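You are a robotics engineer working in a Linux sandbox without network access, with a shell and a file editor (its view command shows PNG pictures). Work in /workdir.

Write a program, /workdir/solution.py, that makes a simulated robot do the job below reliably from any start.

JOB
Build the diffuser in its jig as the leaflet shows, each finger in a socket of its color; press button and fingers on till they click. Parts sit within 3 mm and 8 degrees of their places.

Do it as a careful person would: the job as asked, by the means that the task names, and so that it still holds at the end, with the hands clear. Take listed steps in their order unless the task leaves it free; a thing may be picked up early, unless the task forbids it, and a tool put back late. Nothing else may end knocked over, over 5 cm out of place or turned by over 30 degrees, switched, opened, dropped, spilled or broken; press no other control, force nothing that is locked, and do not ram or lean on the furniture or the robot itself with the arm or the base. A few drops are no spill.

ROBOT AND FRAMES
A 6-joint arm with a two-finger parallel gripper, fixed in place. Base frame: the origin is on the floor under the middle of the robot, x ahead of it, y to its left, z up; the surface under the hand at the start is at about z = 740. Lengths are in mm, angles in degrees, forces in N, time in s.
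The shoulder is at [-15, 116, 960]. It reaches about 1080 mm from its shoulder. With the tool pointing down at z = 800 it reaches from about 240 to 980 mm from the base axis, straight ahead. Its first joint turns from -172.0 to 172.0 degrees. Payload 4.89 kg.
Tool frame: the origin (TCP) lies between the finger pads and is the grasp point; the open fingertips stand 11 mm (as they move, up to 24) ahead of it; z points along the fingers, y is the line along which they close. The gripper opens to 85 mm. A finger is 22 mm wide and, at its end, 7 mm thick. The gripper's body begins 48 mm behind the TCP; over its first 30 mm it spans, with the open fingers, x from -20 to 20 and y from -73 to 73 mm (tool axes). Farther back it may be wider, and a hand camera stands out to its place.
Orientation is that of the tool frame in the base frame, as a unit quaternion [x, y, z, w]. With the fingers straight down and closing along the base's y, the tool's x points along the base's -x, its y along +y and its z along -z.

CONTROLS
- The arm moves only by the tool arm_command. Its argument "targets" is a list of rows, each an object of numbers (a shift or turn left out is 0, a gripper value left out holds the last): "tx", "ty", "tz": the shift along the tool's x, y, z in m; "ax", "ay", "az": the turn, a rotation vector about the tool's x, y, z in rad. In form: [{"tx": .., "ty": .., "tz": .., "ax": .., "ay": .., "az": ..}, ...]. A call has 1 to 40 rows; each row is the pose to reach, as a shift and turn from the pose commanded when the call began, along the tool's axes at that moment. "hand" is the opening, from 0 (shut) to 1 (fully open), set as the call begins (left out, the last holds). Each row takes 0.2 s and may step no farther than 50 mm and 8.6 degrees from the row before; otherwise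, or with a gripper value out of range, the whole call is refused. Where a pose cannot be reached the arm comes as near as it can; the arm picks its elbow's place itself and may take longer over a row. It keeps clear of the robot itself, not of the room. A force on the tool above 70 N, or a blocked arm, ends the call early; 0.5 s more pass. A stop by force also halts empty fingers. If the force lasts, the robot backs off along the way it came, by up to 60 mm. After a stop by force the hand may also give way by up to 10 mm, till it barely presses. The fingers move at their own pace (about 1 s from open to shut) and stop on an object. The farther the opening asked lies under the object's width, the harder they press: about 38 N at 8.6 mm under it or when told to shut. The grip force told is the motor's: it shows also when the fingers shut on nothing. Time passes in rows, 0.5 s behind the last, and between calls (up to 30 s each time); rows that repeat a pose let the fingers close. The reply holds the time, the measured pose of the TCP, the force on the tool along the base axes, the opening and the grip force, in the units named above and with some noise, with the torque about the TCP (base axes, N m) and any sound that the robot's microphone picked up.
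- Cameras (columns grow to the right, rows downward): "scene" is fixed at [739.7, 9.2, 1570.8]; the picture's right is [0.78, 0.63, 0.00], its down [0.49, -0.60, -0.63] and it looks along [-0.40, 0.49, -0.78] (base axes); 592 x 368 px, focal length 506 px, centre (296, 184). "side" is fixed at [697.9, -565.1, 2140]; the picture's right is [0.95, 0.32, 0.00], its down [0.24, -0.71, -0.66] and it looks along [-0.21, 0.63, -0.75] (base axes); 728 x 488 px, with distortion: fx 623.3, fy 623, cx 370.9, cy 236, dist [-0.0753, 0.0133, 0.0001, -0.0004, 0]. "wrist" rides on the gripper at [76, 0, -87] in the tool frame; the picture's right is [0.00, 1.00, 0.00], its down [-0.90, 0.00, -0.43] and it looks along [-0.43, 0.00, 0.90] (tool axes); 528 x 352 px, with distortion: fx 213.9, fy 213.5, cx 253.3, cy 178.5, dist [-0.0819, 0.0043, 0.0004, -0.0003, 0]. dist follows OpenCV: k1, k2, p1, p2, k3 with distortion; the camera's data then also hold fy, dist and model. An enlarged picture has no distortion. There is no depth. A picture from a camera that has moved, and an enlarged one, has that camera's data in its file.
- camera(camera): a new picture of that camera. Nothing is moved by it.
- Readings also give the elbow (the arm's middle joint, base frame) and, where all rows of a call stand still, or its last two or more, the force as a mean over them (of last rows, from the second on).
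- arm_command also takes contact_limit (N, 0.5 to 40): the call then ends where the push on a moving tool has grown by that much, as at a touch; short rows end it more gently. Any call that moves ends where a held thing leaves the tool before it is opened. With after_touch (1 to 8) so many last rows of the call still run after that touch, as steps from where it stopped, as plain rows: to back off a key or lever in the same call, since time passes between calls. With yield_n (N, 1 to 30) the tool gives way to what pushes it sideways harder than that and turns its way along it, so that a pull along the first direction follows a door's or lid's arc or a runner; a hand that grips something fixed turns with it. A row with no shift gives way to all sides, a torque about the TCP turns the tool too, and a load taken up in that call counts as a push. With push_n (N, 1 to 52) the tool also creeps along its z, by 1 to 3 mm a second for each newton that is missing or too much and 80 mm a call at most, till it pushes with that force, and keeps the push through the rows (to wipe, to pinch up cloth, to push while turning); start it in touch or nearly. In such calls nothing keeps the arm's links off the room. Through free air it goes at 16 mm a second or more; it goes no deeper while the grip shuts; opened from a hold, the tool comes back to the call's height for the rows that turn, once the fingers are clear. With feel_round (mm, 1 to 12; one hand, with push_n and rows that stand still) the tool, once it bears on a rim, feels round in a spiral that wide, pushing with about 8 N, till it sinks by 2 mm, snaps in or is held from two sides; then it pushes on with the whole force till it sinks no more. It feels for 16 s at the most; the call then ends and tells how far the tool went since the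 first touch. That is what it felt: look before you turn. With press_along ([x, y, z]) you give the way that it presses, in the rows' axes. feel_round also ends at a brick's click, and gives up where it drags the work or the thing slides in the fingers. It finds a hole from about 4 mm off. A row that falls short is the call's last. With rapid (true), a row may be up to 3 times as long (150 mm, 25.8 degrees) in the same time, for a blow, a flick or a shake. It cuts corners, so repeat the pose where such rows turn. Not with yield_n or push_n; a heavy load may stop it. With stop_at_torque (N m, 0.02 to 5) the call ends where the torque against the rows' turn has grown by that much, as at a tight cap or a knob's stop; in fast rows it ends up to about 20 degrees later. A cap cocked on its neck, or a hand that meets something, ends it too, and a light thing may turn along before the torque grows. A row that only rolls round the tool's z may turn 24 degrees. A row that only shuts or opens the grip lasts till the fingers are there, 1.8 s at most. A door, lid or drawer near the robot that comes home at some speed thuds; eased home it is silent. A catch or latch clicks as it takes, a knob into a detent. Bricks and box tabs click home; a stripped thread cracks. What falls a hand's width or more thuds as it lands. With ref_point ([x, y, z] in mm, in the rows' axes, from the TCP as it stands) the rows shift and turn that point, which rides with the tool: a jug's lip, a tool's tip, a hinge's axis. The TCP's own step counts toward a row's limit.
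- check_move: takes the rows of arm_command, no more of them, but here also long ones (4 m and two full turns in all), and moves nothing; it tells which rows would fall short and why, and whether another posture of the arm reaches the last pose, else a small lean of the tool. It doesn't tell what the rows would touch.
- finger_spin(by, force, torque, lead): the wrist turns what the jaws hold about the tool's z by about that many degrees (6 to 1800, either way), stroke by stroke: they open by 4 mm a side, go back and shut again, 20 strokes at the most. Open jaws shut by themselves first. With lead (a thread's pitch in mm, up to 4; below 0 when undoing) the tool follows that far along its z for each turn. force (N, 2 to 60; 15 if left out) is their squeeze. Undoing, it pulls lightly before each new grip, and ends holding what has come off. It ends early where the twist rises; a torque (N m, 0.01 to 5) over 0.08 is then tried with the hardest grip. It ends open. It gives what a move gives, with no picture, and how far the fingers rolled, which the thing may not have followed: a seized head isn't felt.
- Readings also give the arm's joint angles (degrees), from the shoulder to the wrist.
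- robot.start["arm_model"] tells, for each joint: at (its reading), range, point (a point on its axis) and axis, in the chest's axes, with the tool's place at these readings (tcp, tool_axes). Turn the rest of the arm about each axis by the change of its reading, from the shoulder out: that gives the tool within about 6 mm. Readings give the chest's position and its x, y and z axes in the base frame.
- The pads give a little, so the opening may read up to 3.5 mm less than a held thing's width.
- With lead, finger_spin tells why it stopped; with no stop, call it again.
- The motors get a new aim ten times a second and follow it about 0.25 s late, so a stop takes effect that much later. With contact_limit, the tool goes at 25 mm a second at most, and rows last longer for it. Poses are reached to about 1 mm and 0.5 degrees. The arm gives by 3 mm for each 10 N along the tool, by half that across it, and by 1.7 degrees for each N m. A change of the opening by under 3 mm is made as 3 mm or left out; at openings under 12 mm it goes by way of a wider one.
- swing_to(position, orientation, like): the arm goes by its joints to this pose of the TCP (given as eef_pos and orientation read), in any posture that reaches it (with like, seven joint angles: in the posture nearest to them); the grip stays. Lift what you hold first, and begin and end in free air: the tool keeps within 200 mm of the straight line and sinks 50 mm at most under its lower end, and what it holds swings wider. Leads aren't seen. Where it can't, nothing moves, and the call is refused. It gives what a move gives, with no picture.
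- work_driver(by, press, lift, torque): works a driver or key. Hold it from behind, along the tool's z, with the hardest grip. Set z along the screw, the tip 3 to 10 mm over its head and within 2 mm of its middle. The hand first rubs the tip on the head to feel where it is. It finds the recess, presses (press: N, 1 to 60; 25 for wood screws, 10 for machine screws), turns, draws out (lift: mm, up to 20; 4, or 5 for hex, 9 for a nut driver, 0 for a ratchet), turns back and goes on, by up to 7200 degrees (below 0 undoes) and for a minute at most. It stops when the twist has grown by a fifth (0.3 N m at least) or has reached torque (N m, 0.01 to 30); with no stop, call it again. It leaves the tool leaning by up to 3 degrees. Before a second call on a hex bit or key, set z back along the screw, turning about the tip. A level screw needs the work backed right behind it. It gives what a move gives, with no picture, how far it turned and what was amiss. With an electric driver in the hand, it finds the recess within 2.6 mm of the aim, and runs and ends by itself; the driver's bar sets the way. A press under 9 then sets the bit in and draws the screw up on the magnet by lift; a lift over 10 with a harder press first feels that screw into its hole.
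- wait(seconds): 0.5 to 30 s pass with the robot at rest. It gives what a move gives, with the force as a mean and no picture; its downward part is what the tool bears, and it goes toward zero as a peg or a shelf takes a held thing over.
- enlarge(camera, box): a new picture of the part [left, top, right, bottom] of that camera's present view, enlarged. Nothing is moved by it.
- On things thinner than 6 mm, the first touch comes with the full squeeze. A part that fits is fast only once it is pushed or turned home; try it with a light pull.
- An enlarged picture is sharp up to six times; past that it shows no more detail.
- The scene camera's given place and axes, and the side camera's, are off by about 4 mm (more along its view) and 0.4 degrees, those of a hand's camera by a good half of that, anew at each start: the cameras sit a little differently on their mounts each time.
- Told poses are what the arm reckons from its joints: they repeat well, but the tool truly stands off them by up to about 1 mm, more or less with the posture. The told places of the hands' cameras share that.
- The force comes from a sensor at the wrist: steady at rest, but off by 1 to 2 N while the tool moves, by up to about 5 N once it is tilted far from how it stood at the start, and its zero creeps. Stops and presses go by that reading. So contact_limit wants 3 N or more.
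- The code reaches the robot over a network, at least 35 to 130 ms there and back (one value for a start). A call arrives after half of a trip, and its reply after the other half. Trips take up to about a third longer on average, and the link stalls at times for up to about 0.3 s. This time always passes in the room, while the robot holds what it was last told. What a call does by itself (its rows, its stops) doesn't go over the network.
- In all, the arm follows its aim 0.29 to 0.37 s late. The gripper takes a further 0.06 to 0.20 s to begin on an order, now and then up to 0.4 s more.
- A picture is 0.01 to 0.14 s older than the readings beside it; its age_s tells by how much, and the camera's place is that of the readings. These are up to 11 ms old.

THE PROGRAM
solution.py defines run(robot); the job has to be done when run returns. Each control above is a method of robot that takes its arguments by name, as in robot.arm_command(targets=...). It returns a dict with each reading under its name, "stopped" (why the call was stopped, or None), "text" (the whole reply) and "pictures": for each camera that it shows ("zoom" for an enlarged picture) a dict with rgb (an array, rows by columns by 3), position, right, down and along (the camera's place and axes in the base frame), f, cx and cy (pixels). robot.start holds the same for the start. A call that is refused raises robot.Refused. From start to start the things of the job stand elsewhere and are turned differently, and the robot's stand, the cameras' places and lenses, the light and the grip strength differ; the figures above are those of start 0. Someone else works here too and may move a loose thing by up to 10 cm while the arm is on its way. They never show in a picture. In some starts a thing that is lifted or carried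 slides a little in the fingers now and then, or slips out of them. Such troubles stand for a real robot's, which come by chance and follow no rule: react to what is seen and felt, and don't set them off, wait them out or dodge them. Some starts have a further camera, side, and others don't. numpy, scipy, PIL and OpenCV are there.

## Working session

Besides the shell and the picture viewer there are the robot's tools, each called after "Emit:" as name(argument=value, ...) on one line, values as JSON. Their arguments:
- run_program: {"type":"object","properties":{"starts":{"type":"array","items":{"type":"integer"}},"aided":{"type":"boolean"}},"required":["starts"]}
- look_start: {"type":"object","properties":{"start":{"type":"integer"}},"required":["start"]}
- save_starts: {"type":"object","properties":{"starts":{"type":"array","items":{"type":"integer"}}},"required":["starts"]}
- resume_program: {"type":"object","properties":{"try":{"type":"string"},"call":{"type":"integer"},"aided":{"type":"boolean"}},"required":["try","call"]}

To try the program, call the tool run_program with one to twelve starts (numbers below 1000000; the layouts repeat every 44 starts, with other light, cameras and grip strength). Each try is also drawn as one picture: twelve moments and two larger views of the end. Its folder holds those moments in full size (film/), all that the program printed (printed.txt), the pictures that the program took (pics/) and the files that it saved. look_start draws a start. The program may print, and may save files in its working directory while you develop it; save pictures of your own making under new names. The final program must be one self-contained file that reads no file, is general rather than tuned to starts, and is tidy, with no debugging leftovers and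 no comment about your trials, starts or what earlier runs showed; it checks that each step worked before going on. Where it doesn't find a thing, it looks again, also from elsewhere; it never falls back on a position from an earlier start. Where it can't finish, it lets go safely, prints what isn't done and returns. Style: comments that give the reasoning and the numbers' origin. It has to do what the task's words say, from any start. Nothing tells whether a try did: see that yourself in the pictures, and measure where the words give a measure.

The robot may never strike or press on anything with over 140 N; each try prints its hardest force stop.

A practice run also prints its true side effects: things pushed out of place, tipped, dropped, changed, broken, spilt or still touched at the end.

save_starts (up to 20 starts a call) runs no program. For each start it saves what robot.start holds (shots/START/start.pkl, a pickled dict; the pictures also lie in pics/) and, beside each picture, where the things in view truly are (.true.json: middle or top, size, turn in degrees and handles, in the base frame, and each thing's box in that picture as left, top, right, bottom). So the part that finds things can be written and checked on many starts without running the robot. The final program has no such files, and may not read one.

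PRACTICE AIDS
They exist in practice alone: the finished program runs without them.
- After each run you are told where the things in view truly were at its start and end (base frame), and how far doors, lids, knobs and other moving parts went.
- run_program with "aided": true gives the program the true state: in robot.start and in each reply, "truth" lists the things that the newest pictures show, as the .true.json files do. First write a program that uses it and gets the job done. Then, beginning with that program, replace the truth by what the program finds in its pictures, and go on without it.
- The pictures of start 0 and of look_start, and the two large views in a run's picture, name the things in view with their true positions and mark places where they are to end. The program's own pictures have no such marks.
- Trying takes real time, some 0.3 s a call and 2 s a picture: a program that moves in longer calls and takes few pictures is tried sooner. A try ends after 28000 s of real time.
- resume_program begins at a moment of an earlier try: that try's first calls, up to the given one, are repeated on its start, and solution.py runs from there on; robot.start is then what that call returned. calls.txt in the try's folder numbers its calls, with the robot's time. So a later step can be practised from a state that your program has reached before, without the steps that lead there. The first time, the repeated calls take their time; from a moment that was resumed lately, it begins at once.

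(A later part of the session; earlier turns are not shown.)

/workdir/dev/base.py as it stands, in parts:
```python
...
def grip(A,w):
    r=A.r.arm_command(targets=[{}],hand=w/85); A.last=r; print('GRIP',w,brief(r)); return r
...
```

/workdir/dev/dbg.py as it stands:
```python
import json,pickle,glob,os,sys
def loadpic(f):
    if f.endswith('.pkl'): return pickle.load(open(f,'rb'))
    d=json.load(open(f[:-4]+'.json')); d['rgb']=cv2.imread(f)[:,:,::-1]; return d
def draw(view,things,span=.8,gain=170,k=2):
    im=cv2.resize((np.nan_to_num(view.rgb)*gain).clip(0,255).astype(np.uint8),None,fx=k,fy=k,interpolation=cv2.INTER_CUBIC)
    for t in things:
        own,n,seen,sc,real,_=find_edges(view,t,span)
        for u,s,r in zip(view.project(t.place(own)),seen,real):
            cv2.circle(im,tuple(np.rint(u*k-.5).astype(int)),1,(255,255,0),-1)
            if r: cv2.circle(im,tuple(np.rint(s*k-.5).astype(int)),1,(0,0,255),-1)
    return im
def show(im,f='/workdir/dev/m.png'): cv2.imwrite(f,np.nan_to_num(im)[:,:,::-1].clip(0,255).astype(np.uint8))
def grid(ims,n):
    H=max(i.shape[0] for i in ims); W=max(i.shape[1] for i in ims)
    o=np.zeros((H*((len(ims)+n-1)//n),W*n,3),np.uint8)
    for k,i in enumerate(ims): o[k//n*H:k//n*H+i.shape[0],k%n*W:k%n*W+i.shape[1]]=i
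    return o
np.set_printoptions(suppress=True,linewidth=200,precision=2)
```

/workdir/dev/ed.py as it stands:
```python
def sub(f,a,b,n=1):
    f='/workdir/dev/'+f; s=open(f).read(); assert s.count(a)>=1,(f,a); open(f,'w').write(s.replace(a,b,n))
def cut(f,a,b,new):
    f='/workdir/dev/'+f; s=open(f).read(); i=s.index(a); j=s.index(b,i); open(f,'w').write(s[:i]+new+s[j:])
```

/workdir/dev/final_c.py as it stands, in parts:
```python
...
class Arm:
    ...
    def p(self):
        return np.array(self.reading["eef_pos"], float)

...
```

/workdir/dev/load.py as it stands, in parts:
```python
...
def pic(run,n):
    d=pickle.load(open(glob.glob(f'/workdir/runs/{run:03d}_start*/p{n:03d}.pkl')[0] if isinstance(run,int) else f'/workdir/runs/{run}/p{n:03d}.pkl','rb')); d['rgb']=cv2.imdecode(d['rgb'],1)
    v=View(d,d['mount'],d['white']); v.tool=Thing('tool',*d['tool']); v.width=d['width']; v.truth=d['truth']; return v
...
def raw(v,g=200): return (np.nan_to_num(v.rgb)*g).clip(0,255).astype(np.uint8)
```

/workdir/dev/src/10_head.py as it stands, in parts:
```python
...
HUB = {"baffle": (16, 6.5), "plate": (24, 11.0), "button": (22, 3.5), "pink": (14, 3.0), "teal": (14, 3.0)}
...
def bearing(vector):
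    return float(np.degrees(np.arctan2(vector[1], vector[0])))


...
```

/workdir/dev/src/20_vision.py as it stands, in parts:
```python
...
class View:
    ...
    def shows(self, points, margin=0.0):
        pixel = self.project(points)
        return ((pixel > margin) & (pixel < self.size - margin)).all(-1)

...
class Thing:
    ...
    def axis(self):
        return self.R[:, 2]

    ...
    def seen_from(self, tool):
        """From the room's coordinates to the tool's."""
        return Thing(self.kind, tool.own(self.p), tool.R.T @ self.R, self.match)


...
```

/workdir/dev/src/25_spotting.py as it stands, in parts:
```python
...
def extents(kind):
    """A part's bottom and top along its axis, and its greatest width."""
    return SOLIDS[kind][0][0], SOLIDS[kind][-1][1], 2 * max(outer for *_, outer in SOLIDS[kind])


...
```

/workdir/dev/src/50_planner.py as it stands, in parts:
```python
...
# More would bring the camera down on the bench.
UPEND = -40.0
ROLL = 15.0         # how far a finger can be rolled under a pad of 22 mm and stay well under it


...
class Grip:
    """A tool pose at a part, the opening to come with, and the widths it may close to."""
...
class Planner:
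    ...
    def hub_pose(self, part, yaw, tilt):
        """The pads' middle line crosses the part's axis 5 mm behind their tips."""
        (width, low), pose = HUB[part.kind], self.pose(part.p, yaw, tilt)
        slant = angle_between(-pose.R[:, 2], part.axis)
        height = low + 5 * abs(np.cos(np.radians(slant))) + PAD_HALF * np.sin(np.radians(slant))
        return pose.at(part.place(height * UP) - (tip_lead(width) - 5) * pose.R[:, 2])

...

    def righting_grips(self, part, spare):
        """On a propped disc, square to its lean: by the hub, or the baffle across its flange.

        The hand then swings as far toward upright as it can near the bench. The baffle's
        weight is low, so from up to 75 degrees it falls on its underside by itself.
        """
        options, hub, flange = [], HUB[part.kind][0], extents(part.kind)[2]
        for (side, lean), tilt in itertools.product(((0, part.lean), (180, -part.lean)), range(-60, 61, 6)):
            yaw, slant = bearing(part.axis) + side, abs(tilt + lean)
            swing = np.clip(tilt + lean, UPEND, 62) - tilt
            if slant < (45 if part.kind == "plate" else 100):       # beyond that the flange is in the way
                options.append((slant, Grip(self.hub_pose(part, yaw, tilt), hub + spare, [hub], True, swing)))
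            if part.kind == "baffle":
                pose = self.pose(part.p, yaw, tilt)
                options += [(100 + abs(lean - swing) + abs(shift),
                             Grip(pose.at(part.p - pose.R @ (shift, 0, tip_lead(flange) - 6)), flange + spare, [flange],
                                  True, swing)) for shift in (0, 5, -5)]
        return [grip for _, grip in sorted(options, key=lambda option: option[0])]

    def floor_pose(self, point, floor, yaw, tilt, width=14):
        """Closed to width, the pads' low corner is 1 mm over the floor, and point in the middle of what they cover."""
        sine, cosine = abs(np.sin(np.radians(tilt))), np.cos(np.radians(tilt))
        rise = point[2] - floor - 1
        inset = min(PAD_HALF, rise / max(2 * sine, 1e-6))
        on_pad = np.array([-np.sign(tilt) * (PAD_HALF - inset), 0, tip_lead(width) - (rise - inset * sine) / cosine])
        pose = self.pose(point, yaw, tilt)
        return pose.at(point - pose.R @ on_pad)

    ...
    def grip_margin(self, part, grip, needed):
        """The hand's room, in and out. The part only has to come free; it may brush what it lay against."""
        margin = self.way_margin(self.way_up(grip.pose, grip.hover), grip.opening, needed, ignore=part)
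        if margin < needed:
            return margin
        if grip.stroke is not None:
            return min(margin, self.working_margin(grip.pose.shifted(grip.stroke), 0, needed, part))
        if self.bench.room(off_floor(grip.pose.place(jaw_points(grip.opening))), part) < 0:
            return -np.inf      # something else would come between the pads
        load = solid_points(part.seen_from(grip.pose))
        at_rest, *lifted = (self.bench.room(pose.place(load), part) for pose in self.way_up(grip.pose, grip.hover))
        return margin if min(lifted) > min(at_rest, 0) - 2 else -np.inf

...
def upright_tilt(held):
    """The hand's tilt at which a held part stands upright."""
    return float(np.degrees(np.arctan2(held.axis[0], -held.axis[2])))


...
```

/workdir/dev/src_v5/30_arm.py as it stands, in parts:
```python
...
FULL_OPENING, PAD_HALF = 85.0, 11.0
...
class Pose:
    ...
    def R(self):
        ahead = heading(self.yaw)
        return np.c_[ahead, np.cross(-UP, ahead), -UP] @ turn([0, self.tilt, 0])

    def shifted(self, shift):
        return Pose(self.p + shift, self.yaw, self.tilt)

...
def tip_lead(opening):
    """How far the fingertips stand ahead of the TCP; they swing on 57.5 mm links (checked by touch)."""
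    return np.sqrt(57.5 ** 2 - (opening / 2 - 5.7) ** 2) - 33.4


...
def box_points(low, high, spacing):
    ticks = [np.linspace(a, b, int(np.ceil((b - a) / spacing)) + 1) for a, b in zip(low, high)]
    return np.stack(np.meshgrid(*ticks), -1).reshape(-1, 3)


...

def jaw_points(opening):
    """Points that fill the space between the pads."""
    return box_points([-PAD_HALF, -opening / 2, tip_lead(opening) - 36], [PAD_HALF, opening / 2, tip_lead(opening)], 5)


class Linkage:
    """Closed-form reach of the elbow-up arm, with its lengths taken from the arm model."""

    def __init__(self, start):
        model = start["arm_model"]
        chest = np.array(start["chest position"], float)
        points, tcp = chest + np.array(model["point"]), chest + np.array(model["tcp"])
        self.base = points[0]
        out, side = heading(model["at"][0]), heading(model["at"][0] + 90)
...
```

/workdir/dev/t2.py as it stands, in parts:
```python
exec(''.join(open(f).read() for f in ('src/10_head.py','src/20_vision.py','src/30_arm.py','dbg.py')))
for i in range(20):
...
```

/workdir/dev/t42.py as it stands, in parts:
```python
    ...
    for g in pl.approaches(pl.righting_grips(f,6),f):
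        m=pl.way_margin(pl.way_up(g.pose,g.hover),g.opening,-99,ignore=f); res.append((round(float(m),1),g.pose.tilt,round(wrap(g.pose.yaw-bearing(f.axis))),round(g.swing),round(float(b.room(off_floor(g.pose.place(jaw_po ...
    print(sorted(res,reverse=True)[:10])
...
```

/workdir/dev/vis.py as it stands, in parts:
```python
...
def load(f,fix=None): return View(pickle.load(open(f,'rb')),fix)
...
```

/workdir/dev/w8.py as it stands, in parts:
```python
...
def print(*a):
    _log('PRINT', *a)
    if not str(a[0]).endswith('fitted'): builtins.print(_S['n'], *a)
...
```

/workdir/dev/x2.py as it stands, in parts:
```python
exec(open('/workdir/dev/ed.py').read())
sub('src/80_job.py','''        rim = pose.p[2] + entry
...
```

```bash
cd /workdir/dev; python3 - <<'E'
exec(open('/workdir/dev/ed.py').read())
cut('src/50_planner.py',"    def righting_grips(","    def floor_pose(",'''    def righting_grips(self, part, spare):
        """On a propped disc: by the hub, or the baffle across its flange.

        The hand then swings as far toward upright as it can near the bench. The baffle's
        weight is low, so from up to 70 degrees it falls on its underside by itself.
        """
        options, hub, flange = [], HUB[part.kind][0], extents(part.kind)[2]
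        for turned, tilt in itertools.product(range(0, 360, 15), range(-60, 61, 6)):
            pose = self.pose(part.p, bearing(part.axis) + turned, tilt)
            held = part.seen_from(pose)
            slant, askew = upright_tilt(held), abs(held.axis[1])
            laid_at = np.clip(slant, UPEND, STEEPEST)
            cost = abs(slant) + 100 * askew
            if askew < 0.15 and abs(slant) < (45 if part.kind == "plate" else 100):     # else the flange is in the way
                options.append((cost, Grip(self.hub_pose(part, pose.yaw, tilt), hub + spare, [hub], True, laid_at - tilt)))
            if part.kind == "baffle" and askew < 0.35 and abs(slant - laid_at) < 70:
                pose = pose.shifted(-(tip_lead(flange) - 4 - askew * flange / 2) * pose.R[:, 2])
                options.append((100 + cost, Grip(pose, flange + spare, [flange], True, laid_at - tilt)))
        return [grip for _, grip in sorted(options, key=lambda option: option[0])]

''')
sub('src/50_planner.py',"UPEND = -40.0\n","UPEND = -40.0\nSTEEPEST = 62.0     # the other way, the housing comes down to the bench from about here on\n")
sub('src/50_planner.py',"jaw_points(grip.opening)","jaw_points(grip.opening, min(grip.widths))")
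cut('src/30_arm.py',"def jaw_points(","class Linkage",'''def jaw_points(opening, width):
    """Points that fill the space which the pads sweep as they close on a width, and give by 4 mm."""
    tip = tip_lead(opening)
    swept = box_points([-PAD_HALF, width / 2 - 4, tip - 36], [PAD_HALF, opening / 2, tip], 5)
    return np.r_[swept, swept * [1, -1, 1]]


''')
E
sed -i 's/jaw_points(g.opening)/jaw_points(g.opening,g.widths[0])/' t42.py; python3 t42.py; python3 t41.py | grep -E "^045|grip"
```

```text
045_start2027 flange centre r,z 27.0 75.0 bearing -167 axis bearing 2 lean 131
 flange edge r,z [(42, 56), (40, 57), (37, 64), (33, 72), (25, 82), (15, 89), (10, 92), (19, 90), (30, 84), (38, 75), (42, 66), (43, 59)]
 hub end r,z [(14, 52), (11, 55), (6, 61), (5, 64), (12, 62), (16, 56)]
[(1.0, 42, -180, -82, 4.5), (1.0, 42, -180, -82, 4.5), (1.0, -42, 0, 104, 4.5), (1.0, -42, 0, 104, 4.5), (0.9, 42, -180, -82, -3.1), (0.9, 42, -180, -82, -3.1), (0.9, -42, 0, 104, -3.1), (0.9, -42, 0, 104, -3.1), (0.6, 36, -180, -76, -3.1), (0.6, 36, -180, -76, -3.1)]
045_start2041 flange centre r,z 26.0 74.0 bearing -124 axis bearing -173 lean 153
 flange edge r,z [(21, 62), (32, 63), (41, 67), (47, 73), (49, 78), (48, 82), (43, 83), (36, 82), (28, 78), (17, 72), (6, 67), (8, 63)]
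 hub end r,z [(29, 48), (36, 50), (41, 53), (40, 55), (34, 53), (27, 50)]
[(-2.9, 48, -165, -88, -3.0), (-2.9, -48, 15, 110, -3.0), (-2.9, -54, 30, 116, -3.0), (-2.9, -60, 30, 122, -3.4), (-3.0, 60, -165, -100, -3.8), (-3.0, 54, -165, -94, -3.1), (-3.0, -54, 15, 116, -3.1), (-3.0, -60, 15, 122, -3.8), (-3.2, -48, 30, 110, -2.1), (-3.3, -42, 15, 104, -3.0)]
045_start2027 130 [array([-7.,  2., -9.])]
  grip (-48, 360, 54, 110, True, np.float64(0.5))
045_start2050 43 [array([-10.,  -2.,  -0.])]
  grip (0, 360, 26, 43, False, np.float64(7.0))
045_start2041 152 [array([ 4., -0., -6.])]
  grip None
045_start500 89 [array([1., 2., 4.])]
  grip (0, 180, 22, -40, True, np.float64(1.0))
```

```bash
cd /workdir/dev; python3 - <<'E'
exec(open('/workdir/dev/ed.py').read())
sub('src/50_planner.py',"cost = abs(slant) + 100 * askew\n","cost = abs(slant) + abs(slant - laid_at) / 2 + 100 * askew\n")
E
./mk.sh w7.py; cat lg
```

```text
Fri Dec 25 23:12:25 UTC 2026
#!/bin/sh
awk -F'[][]' -v a=$2 -v b=$3 '{split($2,x," "); if (x[1]>=a && x[1]<=b) print}' /workdir/runs/$1/log.txt | grep -v centred | sed 's/  */ /g' | cut -c1-${4:-190}
```

Emit:
run_program(starts=[2039,2027,2050,500], aided=true)

```text
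start 2039: the program ran to its end; ended at 572 s after 351 calls; force stops 0; side effects: none; picture: runs/048_start2039/film.png
truly, at the start (base frame, mm): air baffle middle [429.0, 729.0, 752.0], turned 51.0 degrees; face plate middle [284.0, 752.0, 751.0], turned -145.0 degrees; center button middle [269.0, 598.0, 749.0], turned 106.0 degrees; long finger middle [542.0, 616.0, 747.0], turned -16.0 degrees; long finger middle [558.0, 568.0, 747.0], turned -167.0 degrees; long finger middle [196.0, 561.0, 747.0], turned 92.0 degrees; short finger middle [553.0, 481.0, 747.0], turned 2.0 degrees; short finger middle [342.0, 388.0, 747.0], turned 106.0 degrees; short finger middle [251.0, 524.0, 747.0], turned 51.0 degrees; red gift box middle [570.0, 101.0, 741.0], turned 45.0 degrees; red gift box front wall middle [638.0, 34.0, 741.0], turned to -0.0 degrees (shut 90.0, open 0.0); red gift box right side middle [655.0, 186.0, 741.0], turned to -0.0 degrees (shut 90.0, open 0.0); red gift box wall top middle [660.0, 11.0, 741.0], turned to -0.0 degrees (shut 90.0, open 0.0); red gift box right front ear middle [721.0, 121.0, 741.0], turned to -0.0 degrees (shut 90.0, open 0.0); red gift box back wall middle [503.0, 169.0, 741.0], turned to -0.0 degrees (shut 90.0, open 0.0); red gift box inner wall middle [683.0, -11.0, 741.0], turned to -0.0 degrees (shut 90.0, open 0.0)
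truly, at the end (base frame, mm): air baffle middle [387.0, 603.0, 792.0], turned 17.0 degrees; face plate middle [284.0, 752.0, 751.0], turned -145.0 degrees; center button middle [269.0, 598.0, 749.0], turned 106.0 degrees; long finger middle [542.0, 616.0, 747.0], turned -16.0 degrees; long finger middle [558.0, 568.0, 747.0], turned -167.0 degrees; long finger middle [196.0, 561.0, 747.0], turned 92.0 degrees; short finger middle [553.0, 481.0, 747.0], turned 2.0 degrees; short finger middle [342.0, 388.0, 747.0], turned 106.0 degrees; short finger middle [251.0, 524.0, 747.0], turned 51.0 degrees; diffuser bowl middle [385.0, 626.0, 796.0], turned -45.0 degrees; red gift box lid flap middle [379.0, 293.0, 741.0], turned to -0.0 degrees (shut 90.0, open 0.0); lamp lens middle [108.0, 722.0, 753.0], turned -45.0 degrees; medium roller middle [159.0, 773.0, 771.0], turned -45.0 degrees; red gift box lid middle [439.0, 232.0, 741.0], turned to -0.0 degrees (shut 90.0, open 0.0); red gift box right lid wing middle [514.0, 311.0, 741.0], turned to 0.0 degrees (shut 90.0, open 0.0); heat dial middle [64.0, 766.0, 748.0], turned -5.0 degrees
truly, parts that move: red gift box front wall turns from 90 (shut) to 0 (open) degrees: -0 at the start, -0 to -0 on the way, -0 at the end; red gift box right side turns from 90 (shut) to 0 (open) degrees: -0 at the start, -0 to -0 on the way, -0 at the end; red gift box wall top turns from 90 (shut) to 0 (open) degrees: -0 at the start, -0 to -0 on the way, -0 at the end; red gift box right front ear turns from 90 (shut) to 0 (open) degrees: -0 at the start, -0 to -0 on the way, -0 at the end; red gift box back wall turns from 90 (shut) to 0 (open) degrees: -0 at the start, -0 to -0 on the way, -0 at the end; red gift box inner wall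 turns from 90 (shut) to 0 (open) degrees: -0 at the start, -0 to -0 on the way, -0 at the end; red gift box right lid wing turns from 90 (shut) to 0 (open) degrees: 0 at the start, 0 to 0 on the way, 0 at the end; red gift box lid flap turns from 90 (shut) to 0 (open) degrees: -0 at the start, -0 to -0 on the way, -0 at the end
44 DROP baffle [  1.  -4. 152.] tilt 5
48 trying again: the air baffle slipped out of the hand
55 toppled baffle [20. -8. 72.] 95 m 0.5
58 trying again: the air baffle is no longer where it was
112 trying again: no air baffle was recognised from close by
186 toppled baffle [ 17. -16.  52.] 73 m 0.74
186 trying again: there is no room to take the air baffle
191 toppled baffle [ 9. -5. 47.] 106 m 0.41
191 trying again: there is no room to take the air baffle
263 trying again: no air baffle was recognised from close by
350 Stopped: DEV no air baffle was recognised from close by. Not fitted: air baffle, face plate, centre button, long finger, long finger, long finger, short finger, short finger, short finger.

start 2027: the program ran to its end; ended at 442 s after 294 calls; force stops 0; side effects: none; picture: runs/048_start2027/film.png
truly, at the start (base frame, mm): air baffle middle [216.0, 449.0, 752.0], turned -164.0 degrees; face plate middle [358.0, 697.0, 751.0], turned -139.0 degrees; center button middle [317.0, 474.0, 749.0], turned 8.0 degrees; long finger middle [540.0, 330.0, 747.0], turned 176.0 degrees; long finger middle [394.0, 470.0, 747.0], turned 150.0 degrees; long finger middle [412.0, 362.0, 747.0], turned -175.0 degrees; short finger middle [480.0, 354.0, 747.0], turned -42.0 degrees; short finger middle [326.0, 602.0, 747.0], turned -46.0 degrees; short finger middle [323.0, 549.0, 747.0], turned 108.0 degrees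; lamp lens middle [179.0, 652.0, 753.0], turned -45.0 degrees; medium roller middle [229.0, 703.0, 771.0], turned -45.0 degrees; heat dial middle [135.0, 695.0, 748.0], turned -5.0 degrees; small roller middle [186.0, 746.0, 771.0], turned -45.0 degrees; small roller middle [91.0, 739.0, 771.0], turned -45.0 degrees; large roller middle [280.0, 753.0, 771.0], turned -45.0 degrees; medium roller middle [142.0, 790.0, 771.0], turned -45.0 degrees
truly, at the end (base frame, mm): air baffle middle [457.0, 555.0, 809.0], turned 145.0 degrees; face plate middle [310.0, 667.0, 751.0], turned -118.0 degrees; center button middle [317.0, 474.0, 749.0], turned 8.0 degrees; long finger middle [540.0, 330.0, 747.0], turned 176.0 degrees; long finger middle [394.0, 470.0, 747.0], turned 150.0 degrees; long finger middle [412.0, 362.0, 747.0], turned -175.0 degrees; short finger middle [480.0, 354.0, 747.0], turned -42.0 degrees; short finger middle [296.0, 509.0, 747.0], turned 78.0 degrees; short finger middle [296.0, 488.0, 747.0], turned -95.0 degrees; diffuser bowl middle [457.0, 555.0, 796.0], turned -45.0 degrees; red gift box lid flap middle [450.0, 222.0, 741.0], turned to -0.0 degrees (shut 90.0, open 0.0); lamp lens middle [179.0, 652.0, 753.0], turned -45.0 degrees; medium roller middle [229.0, 703.0, 771.0], turned -45.0 degrees; red gift box lid middle [510.0, 162.0, 741.0], turned to -0.0 degrees (shut 90.0, open 0.0); red gift box right lid wing middle [584.0, 240.0, 741.0], turned to 0.0 degrees (shut 90.0, open 0.0); red gift box left lid wing middle [432.0, 87.0, 741.0], turned to 0.0 degrees (shut 90.0, open 0.0)
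truly, parts that move: red gift box right lid wing turns from 90 (shut) to 0 (open) degrees: 0 at the start, 0 to 0 on the way, 0 at the end; red gift box lid flap turns from 90 (shut) to 0 (open) degrees: -0 at the start, -0 to -0 on the way, -0 at the end; red gift box lid turns from 90 (shut) to 0 (open) degrees: -0 at the start, -0 to -0 on the way, -0 at the end; red gift box right back ear turns from 90 (shut) to 0 (open) degrees: 0 at the start, 0 to 0 on the way, 0 at the end; red gift box back wall turns from 90 (shut) to 0 (open) degrees: -0 at the start, -0 to -0 on the way, -0 at the end; red gift box left lid wing turns from 90 (shut) to 0 (open) degrees: 0 at the start, 0 to 0 on the way, 0 at the end
41 DROP baffle [ -39. -103.  118.] tilt 1
45 trying again: the air baffle slipped out of the hand
58 DROP baffle [-16. -48. 144.] tilt 14
62 trying again: the air baffle slipped out of the hand
69 toppled baffle [ -5. -19.  64.] 143 m 0.86
80 trying again: the air baffle first had to be freed or turned over
109 DROP plate [-49.   4. 144.] tilt 8
113 trying again: the face plate slipped out of the hand
200 trying again: no face plate was recognised from close by
293 Stopped: DEV no face plate was recognised from close by. Not fitted: face plate, centre button, long finger, long finger, long finger, short finger, short finger, short finger.

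start 2050: the program ran to its end; ended at 420 s after 255 calls; force stops 0; side effects: none; picture: runs/048_start2050/film.png
truly, at the start (base frame, mm): air baffle middle [231.0, 556.0, 752.0], turned -140.0 degrees; face plate middle [350.0, 727.0, 751.0], turned -45.0 degrees; center button middle [337.0, 406.0, 749.0], turned -16.0 degrees; long finger middle [639.0, 421.0, 747.0], turned -156.0 degrees; long finger middle [394.0, 428.0, 747.0], turned -104.0 degrees; long finger middle [548.0, 419.0, 747.0], turned -97.0 degrees; short finger middle [559.0, 565.0, 747.0], turned 151.0 degrees; short finger middle [248.0, 676.0, 747.0], turned 66.0 degrees; short finger middle [334.0, 345.0, 747.0], turned -13.0 degrees; red gift box lid flap middle [414.0, 257.0, 741.0], turned to -0.0 degrees (shut 90.0, open 0.0); red gift box lid middle [475.0, 197.0, 741.0], turned to -0.0 degrees (shut 90.0, open 0.0); diffuser bowl middle [421.0, 590.0, 796.0], turned -45.0 degrees; red gift box right lid wing middle [549.0, 276.0, 741.0], turned to 0.0 degrees (shut 90.0, open 0.0); red gift box left lid wing middle [396.0, 123.0, 741.0], turned to 0.0 degrees (shut 90.0, open 0.0); red gift box back wall middle [538.0, 133.0, 741.0], turned to -0.0 degrees (shut 90.0, open 0.0); folding brush middle [660.0, 306.0, 750.0], turned -42.0 degrees
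truly, at the end (base frame, mm): air baffle middle [421.0, 591.0, 809.0], turned 173.0 degrees; face plate middle [386.0, 766.0, 751.0], turned -104.0 degrees; center button middle [337.0, 406.0, 749.0], turned -16.0 degrees; long finger middle [639.0, 421.0, 747.0], turned -156.0 degrees; long finger middle [394.0, 428.0, 747.0], turned -104.0 degrees; long finger middle [548.0, 419.0, 747.0], turned -97.0 degrees; short finger middle [559.0, 565.0, 747.0], turned 151.0 degrees; short finger middle [248.0, 676.0, 747.0], turned 66.0 degrees; short finger middle [334.0, 345.0, 747.0], turned -13.0 degrees; diffuser bowl middle [421.0, 590.0, 796.0], turned -45.0 degrees; red gift box lid flap middle [414.0, 257.0, 741.0], turned to -0.0 degrees (shut 90.0, open 0.0); lamp lens middle [143.0, 687.0, 753.0], turned -45.0 degrees; medium roller middle [194.0, 738.0, 771.0], turned -45.0 degrees; red gift box lid middle [475.0, 197.0, 741.0], turned to -0.0 degrees (shut 90.0, open 0.0); red gift box right lid wing middle [549.0, 276.0, 741.0], turned to 0.0 degrees (shut 90.0, open 0.0); red gift box left lid wing middle [396.0, 123.0, 741.0], turned to 0.0 degrees (shut 90.0, open 0.0)
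truly, parts that move: red gift box lid flap turns from 90 (shut) to 0 (open) degrees: -0 at the start, -0 to -0 on the way, -0 at the end; red gift box lid turns from 90 (shut) to 0 (open) degrees: -0 at the start, -0 to -0 on the way, -0 at the end; red gift box right lid wing turns from 90 (shut) to 0 (open) degrees: 0 at the start, 0 to 0 on the way, 0 at the end; red gift box left lid wing turns from 90 (shut) to 0 (open) degrees: 0 at the start, 0 to 0 on the way, 0 at the end; red gift box back wall turns from 90 (shut) to 0 (open) degrees: -0 at the start, -0 to -0 on the way, -0 at the end; red gift box right back ear turns from 90 (shut) to 0 (open) degrees: 0 at the start, 0 to 0 on the way, 0 at the end; red gift box right side turns from 90 (shut) to 0 (open) degrees: -0 at the start, -0 to -0 on the way, -0 at the end; red gift box left back ear turns from 90 (shut) to 0 (open) degrees: 0 at the start, 0 to 0 on the way, 0 at the end
41 DROP baffle [-13. -21. 146.] tilt 2
45 trying again: the air baffle slipped out of the hand
52 toppled baffle [-2. -1. 46.] 107 m 0.77
52 trying again: there is no room to take the air baffle
57 toppled baffle [-0. -1. 47.] 104 m 0.46
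57 trying again: there is no room to take the air baffle
62 toppled baffle [ 4.  1. 44.] 94 m 0.43
62 trying again: there is no room to take the air baffle
67 toppled baffle [-2. -1. 46.] 107 m 0.72
67 trying again: there is no room to take the air baffle
72 toppled baffle [-0. -0. 47.] 102 m 0.41
72 trying again: there is no room to take the air baffle
77 toppled baffle [ 6. -1. 52.] 93 m 0.42
77 trying again: there is no room to take the air baffle
82 toppled baffle [-1. -1. 46.] 105 m 0.49
82 trying again: there is no room to take the air baffle
87 toppled baffle [-17. -16.  52.] 73 m 0.66
87 trying again: there is no room to take the air baffle
92 toppled baffle [-17. -16.  53.] 73 m 0.72
92 trying again: there is no room to take the air baffle
97 toppled baffle [-16. -15.  55.] 79 m 0.44
110 trying again: the air baffle first had to be freed or turned over
121 DROP baffle [ -26. -115.  111.] tilt 7
125 trying again: the air baffle slipped out of the hand
156 DROP plate [-83.  26. 136.] tilt 1
160 trying again: the face plate slipped out of the hand
207 trying again: no face plate was found
254 Stopped: DEV no face plate was found. Not fitted: face plate, centre button, long finger, long finger, long finger, short finger, short finger, short finger.

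start 500: the program ran to its end; ended at 200 s after 143 calls; force stops 0; side effects: none; picture: runs/048_start500/film.png
truly, at the start (base frame, mm): air baffle middle [312.0, 535.0, 752.0], turned -144.0 degrees; face plate middle [425.0, 727.0, 751.0], turned -43.0 degrees; center button middle [303.0, 609.0, 749.0], turned -155.0 degrees; long finger middle [257.0, 582.0, 747.0], turned 111.0 degrees; long finger middle [484.0, 351.0, 747.0], turned 176.0 degrees; long finger middle [599.0, 639.0, 747.0], turned -152.0 degrees; short finger middle [548.0, 696.0, 747.0], turned -29.0 degrees; short finger middle [412.0, 540.0, 747.0], turned 45.0 degrees; short finger middle [624.0, 605.0, 747.0], turned -143.0 degrees; diffuser bowl middle [491.0, 590.0, 796.0], turned -45.0 degrees; red gift box lid flap middle [485.0, 257.0, 741.0], turned to -0.0 degrees (shut 90.0, open 0.0); lamp lens middle [214.0, 687.0, 753.0], turned -45.0 degrees; medium roller middle [265.0, 738.0, 771.0], turned -45.0 degrees
truly, at the end (base frame, mm): air baffle middle [471.0, 570.0, 800.0], turned 41.0 degrees; face plate middle [425.0, 727.0, 751.0], turned -43.0 degrees; center button middle [303.0, 609.0, 749.0], turned -155.0 degrees; long finger middle [257.0, 582.0, 747.0], turned 111.0 degrees; long finger middle [484.0, 351.0, 747.0], turned 176.0 degrees; long finger middle [599.0, 639.0, 747.0], turned -152.0 degrees; short finger middle [548.0, 696.0, 747.0], turned -29.0 degrees; short finger middle [412.0, 540.0, 747.0], turned 45.0 degrees; short finger middle [624.0, 605.0, 747.0], turned -143.0 degrees; diffuser bowl middle [492.0, 591.0, 796.0], turned -45.0 degrees; red gift box lid flap middle [485.0, 257.0, 741.0], turned to -0.0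 degrees (shut 90.0, open 0.0); lamp lens middle [214.0, 687.0, 753.0], turned -45.0 degrees; medium roller middle [265.0, 738.0, 771.0], turned -45.0 degrees; red gift box lid middle [545.0, 197.0, 741.0], turned to -0.0 degrees (shut 90.0, open 0.0); red gift box right lid wing middle [620.0, 276.0, 741.0], turned to 0.0 degrees (shut 90.0, open 0.0); red gift box left lid wing middle [467.0, 123.0, 741.0], turned to 0.0 degrees (shut 90.0, open 0.0)
truly, parts that move: red gift box lid flap turns from 90 (shut) to 0 (open) degrees: -0 at the start, -0 to -0 on the way, -0 at the end; red gift box right lid wing turns from 90 (shut) to 0 (open) degrees: 0 at the start, 0 to 0 on the way, 0 at the end; red gift box lid turns from 90 (shut) to 0 (open) degrees: -0 at the start, -0 to -0 on the way, -0 at the end; red gift box right back ear turns from 90 (shut) to 0 (open) degrees: 0 at the start, 0 to 0 on the way, 0 at the end; red gift box back wall turns from 90 (shut) to 0 (open) degrees: -0 at the start, -0 to -0 on the way, -0 at the end; red gift box left lid wing turns from 90 (shut) to 0 (open) degrees: 0 at the start, 0 to 0 on the way, 0 at the end
41 DROP baffle [  0.  -5. 153.] tilt 10
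45 trying again: the air baffle slipped out of the hand
52 toppled baffle [  0. -28.  61.] 151 m 0.83
52 trying again: there is no room to take the air baffle
57 toppled baffle [  1. -28.  60.] 151 m 0.8
57 trying again: there is no room to take the air baffle
62 toppled baffle [  0. -28.  60.] 151 m 0.84
62 trying again: there is no room to take the air baffle
67 toppled baffle [  0. -28.  60.] 151 m 0.83
67 trying again: there is no room to take the air baffle
72 toppled baffle [  0. -28.  60.] 151 m 0.84
72 trying again: there is no room to take the air baffle
77 toppled baffle [  0. -28.  60.] 151 m 0.86
77 trying again: there is no room to take the air baffle
82 toppled baffle [  0. -28.  60.] 151 m 0.83
82 trying again: there is no room to take the air baffle
87 toppled baffle [  0. -28.  60.] 151 m 0.85
87 trying again: there is no room to take the air baffle
92 toppled baffle [  0. -28.  60.] 151 m 0.82
92 trying again: there is no room to take the air baffle
97 toppled baffle [  0. -28.  60.] 151 m 0.83
97 trying again: there is no room to take the air baffle
102 toppled baffle [  0. -28.  60.] 151 m 0.85
102 trying again: there is no room to take the air baffle
107 toppled baffle [  0. -28.  60.] 151 m 0.82
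107 trying again: there is no room to take the air baffle
112 toppled baffle [  0. -28.  60.] 151 m 0.84
112 trying again: there is no room to take the air baffle
117 toppled baffle [  0. -28.  60.] 151 m 0.86
117 trying again: there is no room to take the air baffle
122 toppled baffle [  0. -28.  61.] 151 m 0.81
122 trying again: there is no room to take the air baffle
127 toppled baffle [  0. -28.  60.] 151 m 0.86
127 trying again: there is no room to take the air baffle
132 toppled baffle [  0. -28.  60.] 151 m 0.86
132 trying again: there is no room to take the air baffle
137 toppled baffle [  0. -28.  60.] 151 m 0.83
137 trying again: there is no room to take the air baffle
142 toppled baffle [  0. -28.  60.] 151 m 0.84
142 trying again: there is no room to take the air baffle
142 Stopped: twenty. Not fitted: air baffle, face plate, centre button, long finger, long finger, long finger, short finger, short finger, short finger.
```

```bash
cd /workdir/runs; for d in $(ls -d 0*_start*); do if grep -q "slipped" $d/printed.txt 2>/dev/null && ! grep -q DROP $d/printed.txt; then echo "$d: $(grep slipped $d/printed.txt | sed 's/trying again: the //; s/ slipped out of the hand//' | tr '\n' ';')"; fi; done; echo; ls -d 0*_start* | wc -l; for d in $(ls -d 0*_start*); do grep -q DROP $d/printed.txt 2>/dev/null || echo $d; done | wc -l
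```

```text
011_start0: 243 short finger;
012_start3: 299 short finger;380 short finger;
012_start4: 119 long finger;
012_start6: 356 short finger;
012_start8: 278 short finger;
014_start3: 65 face plate;
014_start6: 93 long finger;
015_start63: 209 long finger;
025_start22: long finger;long finger;long finger;
025_start25: long finger;
026_start25: 59 face plate;
028_start25: 21 long finger;34 long finger;
029_start135: 62 face plate;76 face plate;234 long finger;
030_start26: long finger;short finger;
030_start27: short finger;
036_start113: long finger;
036_start36: centre button;
036_start40: air baffle;long finger;
046_start2008: 238 short finger;373 short finger;
046_start2018: 61 face plate;

147
95
```

```bash
cd /workdir/dev; python3 - <<'E'
exec(open('/workdir/dev/load.py').read())
ims=[]
for run,name,n0 in (('048_start2027','face plate',113),('048_start2050','face plate',160),('048_start2039','air baffle',60),('048_start2050','air baffle',47)):
    fs=[int(f[-7:-4]) for f in sorted(glob.glob(f'/workdir/runs/{run}/p[0-9]*.pkl'))]; k=0
    for n in [n for n in fs if n>n0]:
        v=pic(run,n); t=[x for x in v.truth if x['name']==name]
        if t and v.shows(np.array(t[0]['centre']),60):
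            print(run,n,t[0]['centre'],t[0]['tilt']); ims.append(raw(v)); k+=1
            if k==2: break
show(grid(ims,4))
E
```

```text
048_start2027 119 [310.0, 667.0, 751.0] 180
048_start2027 120 [310.0, 667.0, 751.0] 180
048_start2050 164 [386.0, 766.0, 751.0] 180
048_start2050 165 [386.0, 766.0, 751.0] 180
048_start2039 61 [387.0, 603.0, 792.0] 74
048_start2039 63 [387.0, 603.0, 792.0] 74
048_start2050 49 [397.0, 592.0, 792.0] 73
048_start2050 50 [397.0, 592.0, 792.0] 73
```

View /workdir/dev/m.png

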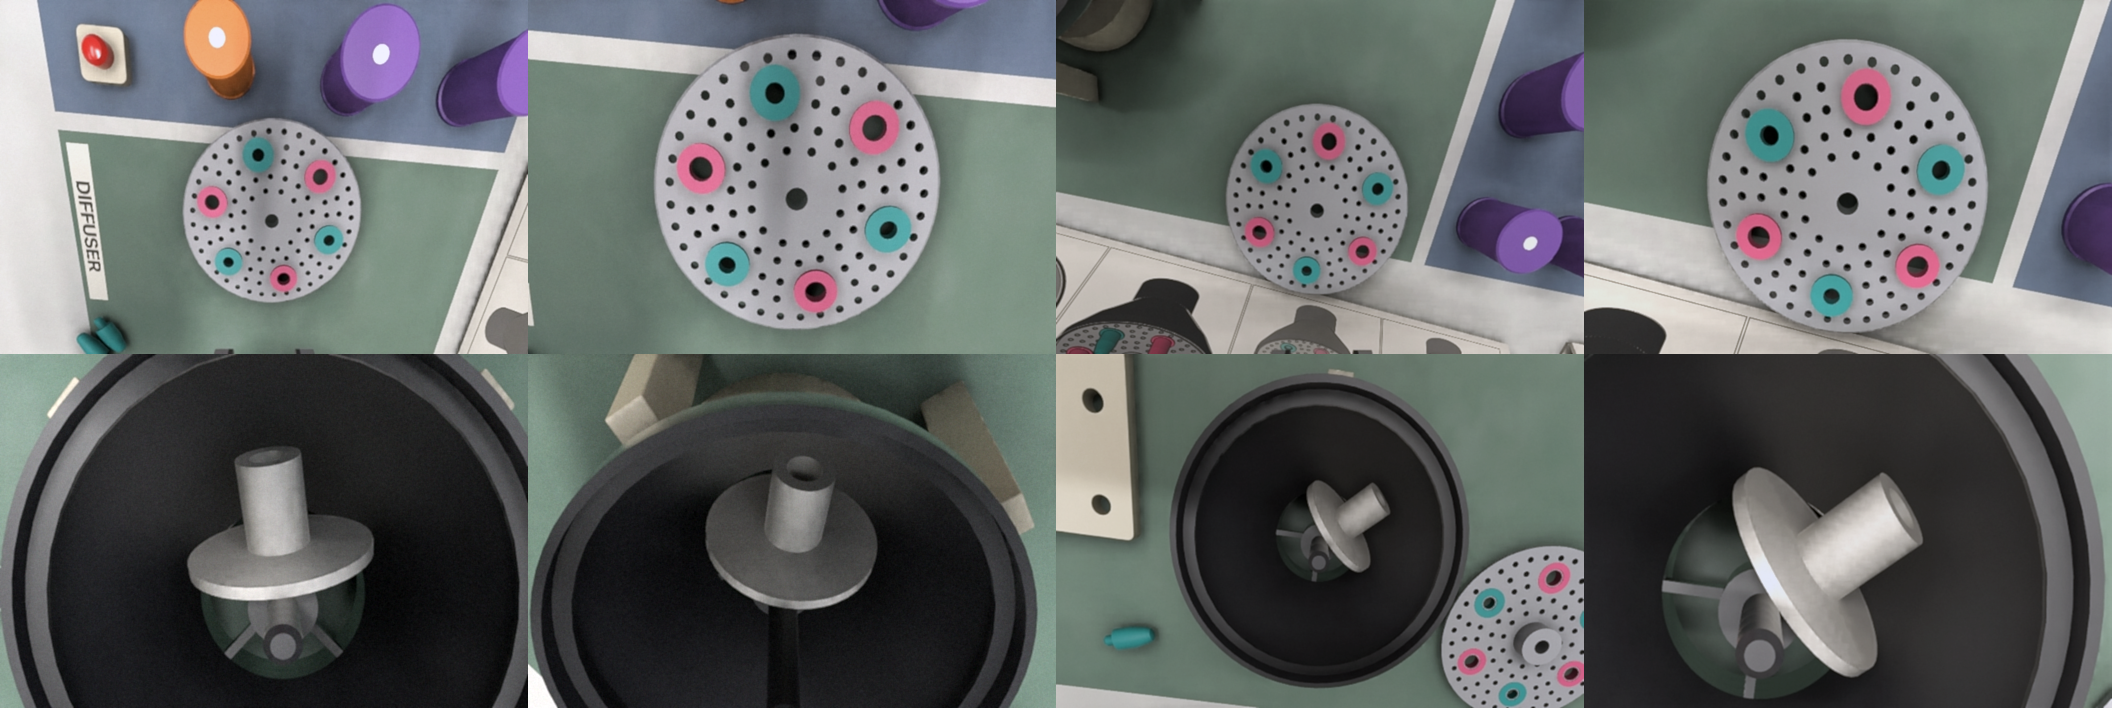

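```bash
cd /workdir/dev; for x in "014_start3 58 70" "026_start25 52 64" "029_start135 55 82" "046_start2018 54 66"; do set -- $x; echo == $1; ./lg $1 $2 $3 200 | grep -v "track" | head -30; done
```

```text
== 014_start3
[ 58 84.3] . {'hand': 0.41} [383.5, 726.0, 900.1] F [0.4, -0.1, -0.2] w 34.8 0.0 []
[ 61 87.6] . {'contact_limit': 5.0} [357.3, 697.2, 775.4] F [-0.1, 0.4, 0.1] w 34.8 0.1 []
[ 62 89.6] . {'hand': 0.0} [357.3, 697.2, 775.4] F [0.0, -0.1, 0.2] w 23.1 25.5 []
[ 63 90.9] . {} [357.0, 697.8, 800.7] F [-0.1, 0.0, -0.9] w 0.0 16.6 ['stopped in row 5: the held thing left the tool; the commanded pose is now the measured one']
[ 64 92.5] . {'hand': 0.27} [357.0, 697.8, 800.7] F [-0.1, -0.1, -1.0] w 22.8 0.0 []
[ 65 95.3] PRINT trying again: the face plate slipped out of the hand
[ 65 95.3] fit_on_post plate
[ 65 95.3] search plate
[ 65 95.3] survey [357.17 698.18 740.3 ]
[ 67 97.5] loose [('pink', 219, -100), ('pink', 105, -168), ('pink', 17, -105), ('teal', 159, -126), ('button', -42, -155), ('plate', -171, 32), ('teal', -91, -98), ('teal', -125, -59)]
[ 69 100.0] loose [('pink', 219, -100), ('pink', 105, -168), ('pink', 17, -105), ('teal', 159, -126), ('button', -42, -155), ('teal', -91, -98), ('plate', -171, 32), ('teal', -124, -59)]
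[ 70 100.0] grip G(P([356.99 698.81 775.15] 239 0.0) open 35 way [ 0. 0. 25.])
[ 70 100.0] pick <plate [357. 698.81 740.39] ax[-0. -0. 1.] x-106 m1.00>
== 026_start25
[ 54 86.0] . {'contact_limit': 5.0} [350.2, 744.5, 774.6] F [-0.6, -0.5, -0.2] w 35.5 0.0 []
[ 55 88.0] . {'hand': 0.0} [350.3, 744.5, 774.5] F [-0.5, -0.2, 0.3] w 24.1 23.5 []
[ 57 91.0] . {} [349.9, 744.0, 889.4] F [-0.5, -0.5, -0.6] w 0.0 17.2 ['stopped in row 5: the held thing left the tool; the commanded pose is now the measured one']
[ 58 92.3] . {'hand': 0.28} [349.8, 744.0, 889.9] F [-0.5, -0.1, -0.7] w 24.1 0.1 []
[ 59 95.1] PRINT trying again: the face plate slipped out of the hand
[ 59 95.1] fit_on_post plate
[ 59 95.1] search plate
[ 59 95.1] survey [349.7 743.72 739.83]
[ 61 97.0] loose [('pink', 209, -56), ('teal', 137, -236), ('teal', 204, -91), ('teal', -33, -247), ('pink', 2, -195), ('pink', -171, -187), ('plate', -158, 8), ('button', 30, -91)]
[ 63 99.5] loose [('pink', 209, -56), ('teal', 137, -236), ('teal', 204, -91), ('teal', -33, -247), ('pink', 2, -195), ('pink', -171, -187), ('button', 30, -91), ('plate', -158, 8)]
[ 64 99.5] grip G(P([349.49 744.11 774.68] 241 0.0) open 35 way [ 0. 0. 25.])
[ 64 99.5] pick <plate [349.49 744.11 739.92] ax[-0. -0. 1.] x-146 m1.00>
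== 029_start135
[ 55 93.3] pick <plate [358.24 697.51 740.51] ax[-0. -0. 1.] x-109 m1.00> G(P([358.23 697.5 775.26] 239 0.0) open 35 None way [ 0. 0. 25.])
[ 57 93.3] . {'contact_limit': 5.0} [358.0, 697.1, 774.8] F [0.3, -0.1, -0.1] w 34.8 0.0 []
[ 58 95.5] . {'hand': 0.0} [358.0, 697.1, 774.9] F [-0.1, 0.2, 0.4] w 23.2 24.5 []
[ 60 98.7] . {} [357.6, 697.2, 889.4] F [-0.1, 0.0, -0.3] w 0.0 19.0 ['stopped in row 4: the held thing left the tool; the commanded pose is now the measured one']
[ 61 100.0] . {'hand': 0.27} [357.7, 697.2, 889.5] F [-0.1, 0.1, 0.4] w 22.9 0.0 []
[ 62 103.0] PRINT trying again: the face plate slipped out of the hand
[ 62 103.0] fit_on_post plate
[ 62 103.0] search plate
[ 62 103.0] survey [357.89 697.69 740.39]
[ 64 105.2] loose [('pink', 219, -100), ('pink', 107, -166), ('pink', 17, -104), ('teal', 158, -125), ('button', -41, -155), ('plate', -171, 31), ('teal', -90, -99), ('teal', -125, -59)]
[ 66 107.9] loose [('pink', 219, -100), ('pink', 107, -166), ('pink', 17, -104), ('teal', 158, -125), ('button', -41, -155), ('teal', -90, -99), ('plate', -170, 31), ('teal', -125, -59)]
[ 67 107.9] take <plate [358.2 698.12 740.51] ax[-0. -0. 1.] x-106 m1.00>
[ 68 107.9] . {'hand': 0.41} [378.0, 731.3, 900.8] F [0.0, 0.0, 0.7] w 34.8 0.1 []
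[ 69 111.9] pick <plate [358.2 698.12 740.51] ax[-0. -0. 1.] x-106 m1.00> G(P([358.19 698.11 775.26] 239 0.0) open 35 None way [ 0. 0. 25.])
[ 71 111.9] . {'contact_limit': 5.0} [358.1, 697.8, 775.3] F [0.3, -0.3, 0.6] w 34.8 0.1 []
[ 72 114.1] . {'hand': 0.0} [358.1, 697.8, 775.2] F [0.0, 0.0, 0.7] w 23.2 23.5 []
[ 74 117.3] . {} [360.6, 694.3, 890.8] F [-0.3, -0.3, -0.6] w 0.0 19.8 ['stopped in row 6: the held thing left the tool; the commanded pose is now the measured one']
[ 75 119.0] . {'hand': 0.27} [360.7, 694.0, 890.8] F [0.0, 0.0, -0.5] w 22.9 0.1 []
[ 76 121.8] PRINT trying again: the face plate slipped out of the hand
[ 76 121.8] fit_on_post plate
[ 76 121.8] search plate
[ 76 121.8] survey [360.77 694.54 740.39]
[ 78 123.8] loose [('pink', 219, -100), ('pink', 107, -166), ('pink', 17, -104), ('teal', 158, -125), ('button', -41, -155), ('plate', -171, 34), ('teal', -90, -99), ('teal', -125, -59)]
[ 80 126.5] loose [('pink', 219, -100), ('pink', 107, -166), ('pink', 17, -104), ('teal', 158, -125), ('button', -41, -155), ('teal', -90, -99), ('plate', -171, 35), ('teal', -125, -59)]
[ 81 126.5] take <plate [360.06 701.35 740.52] ax[-0. -0. 1.] x-107 m1.00>
[ 82 126.5] . {'hand': 0.41} [380.1, 734.3, 900.8] F [0.2, 0.0, 0.3] w 34.8 0.1 []
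== 046_start2018
[ 54 86.8] pick <plate [823.65 -31.88 740.43] ax[-0. 0. 1.] x-63 m1.00> G(P([823.65 -31.88 775.19] 170 0.0) open 35 None way [ 0. 0. 25.])
[ 56 86.8] . {'contact_limit': 5.0} [823.5, -32.3, 774.4] F [0.2, -0.5, 0.3] w 34.8 0.0 []
[ 57 88.9] . {'hand': 0.0} [823.4, -32.3, 774.4] F [-0.2, -0.1, 0.3] w 23.6 34.5 []
[ 59 92.0] . {} [821.4, -37.0, 890.5] F [0.2, -0.4, -0.6] w 0.0 28.1 ['stopped in row 6: the held thing left the tool; the commanded pose is now the measured one']
[ 60 93.8] . {'hand': 0.28} [821.4, -37.3, 890.7] F [0.3, 0.1, -0.4] w 24.0 0.1 []
[ 61 96.8] PRINT trying again: the face plate slipped out of the hand
[ 61 96.8] fit_on_post plate
[ 61 96.8] search plate
[ 61 96.8] survey [821.59 -36.95 740.33]
[ 63 98.7] loose [('pink', 236, -39), ('pink', 235, -94), ('teal', 193, 55), ('teal', 181, -130), ('button', -30, -158), ('plate', -147, 61), ('pink', -66, -104), ('teal', -19, 94)]
[ 65 101.3] loose [('pink', 236, -39), ('pink', 235, -94), ('teal', 193, 55), ('teal', 181, -130), ('button', -30, -158), ('pink', -66, -104), ('plate', -147, 62), ('teal', -21, 95)]
[ 66 101.3] take <plate [825.53 -32.86 740.44] ax[-0. 0. 1.] x-53 m1.00>
```

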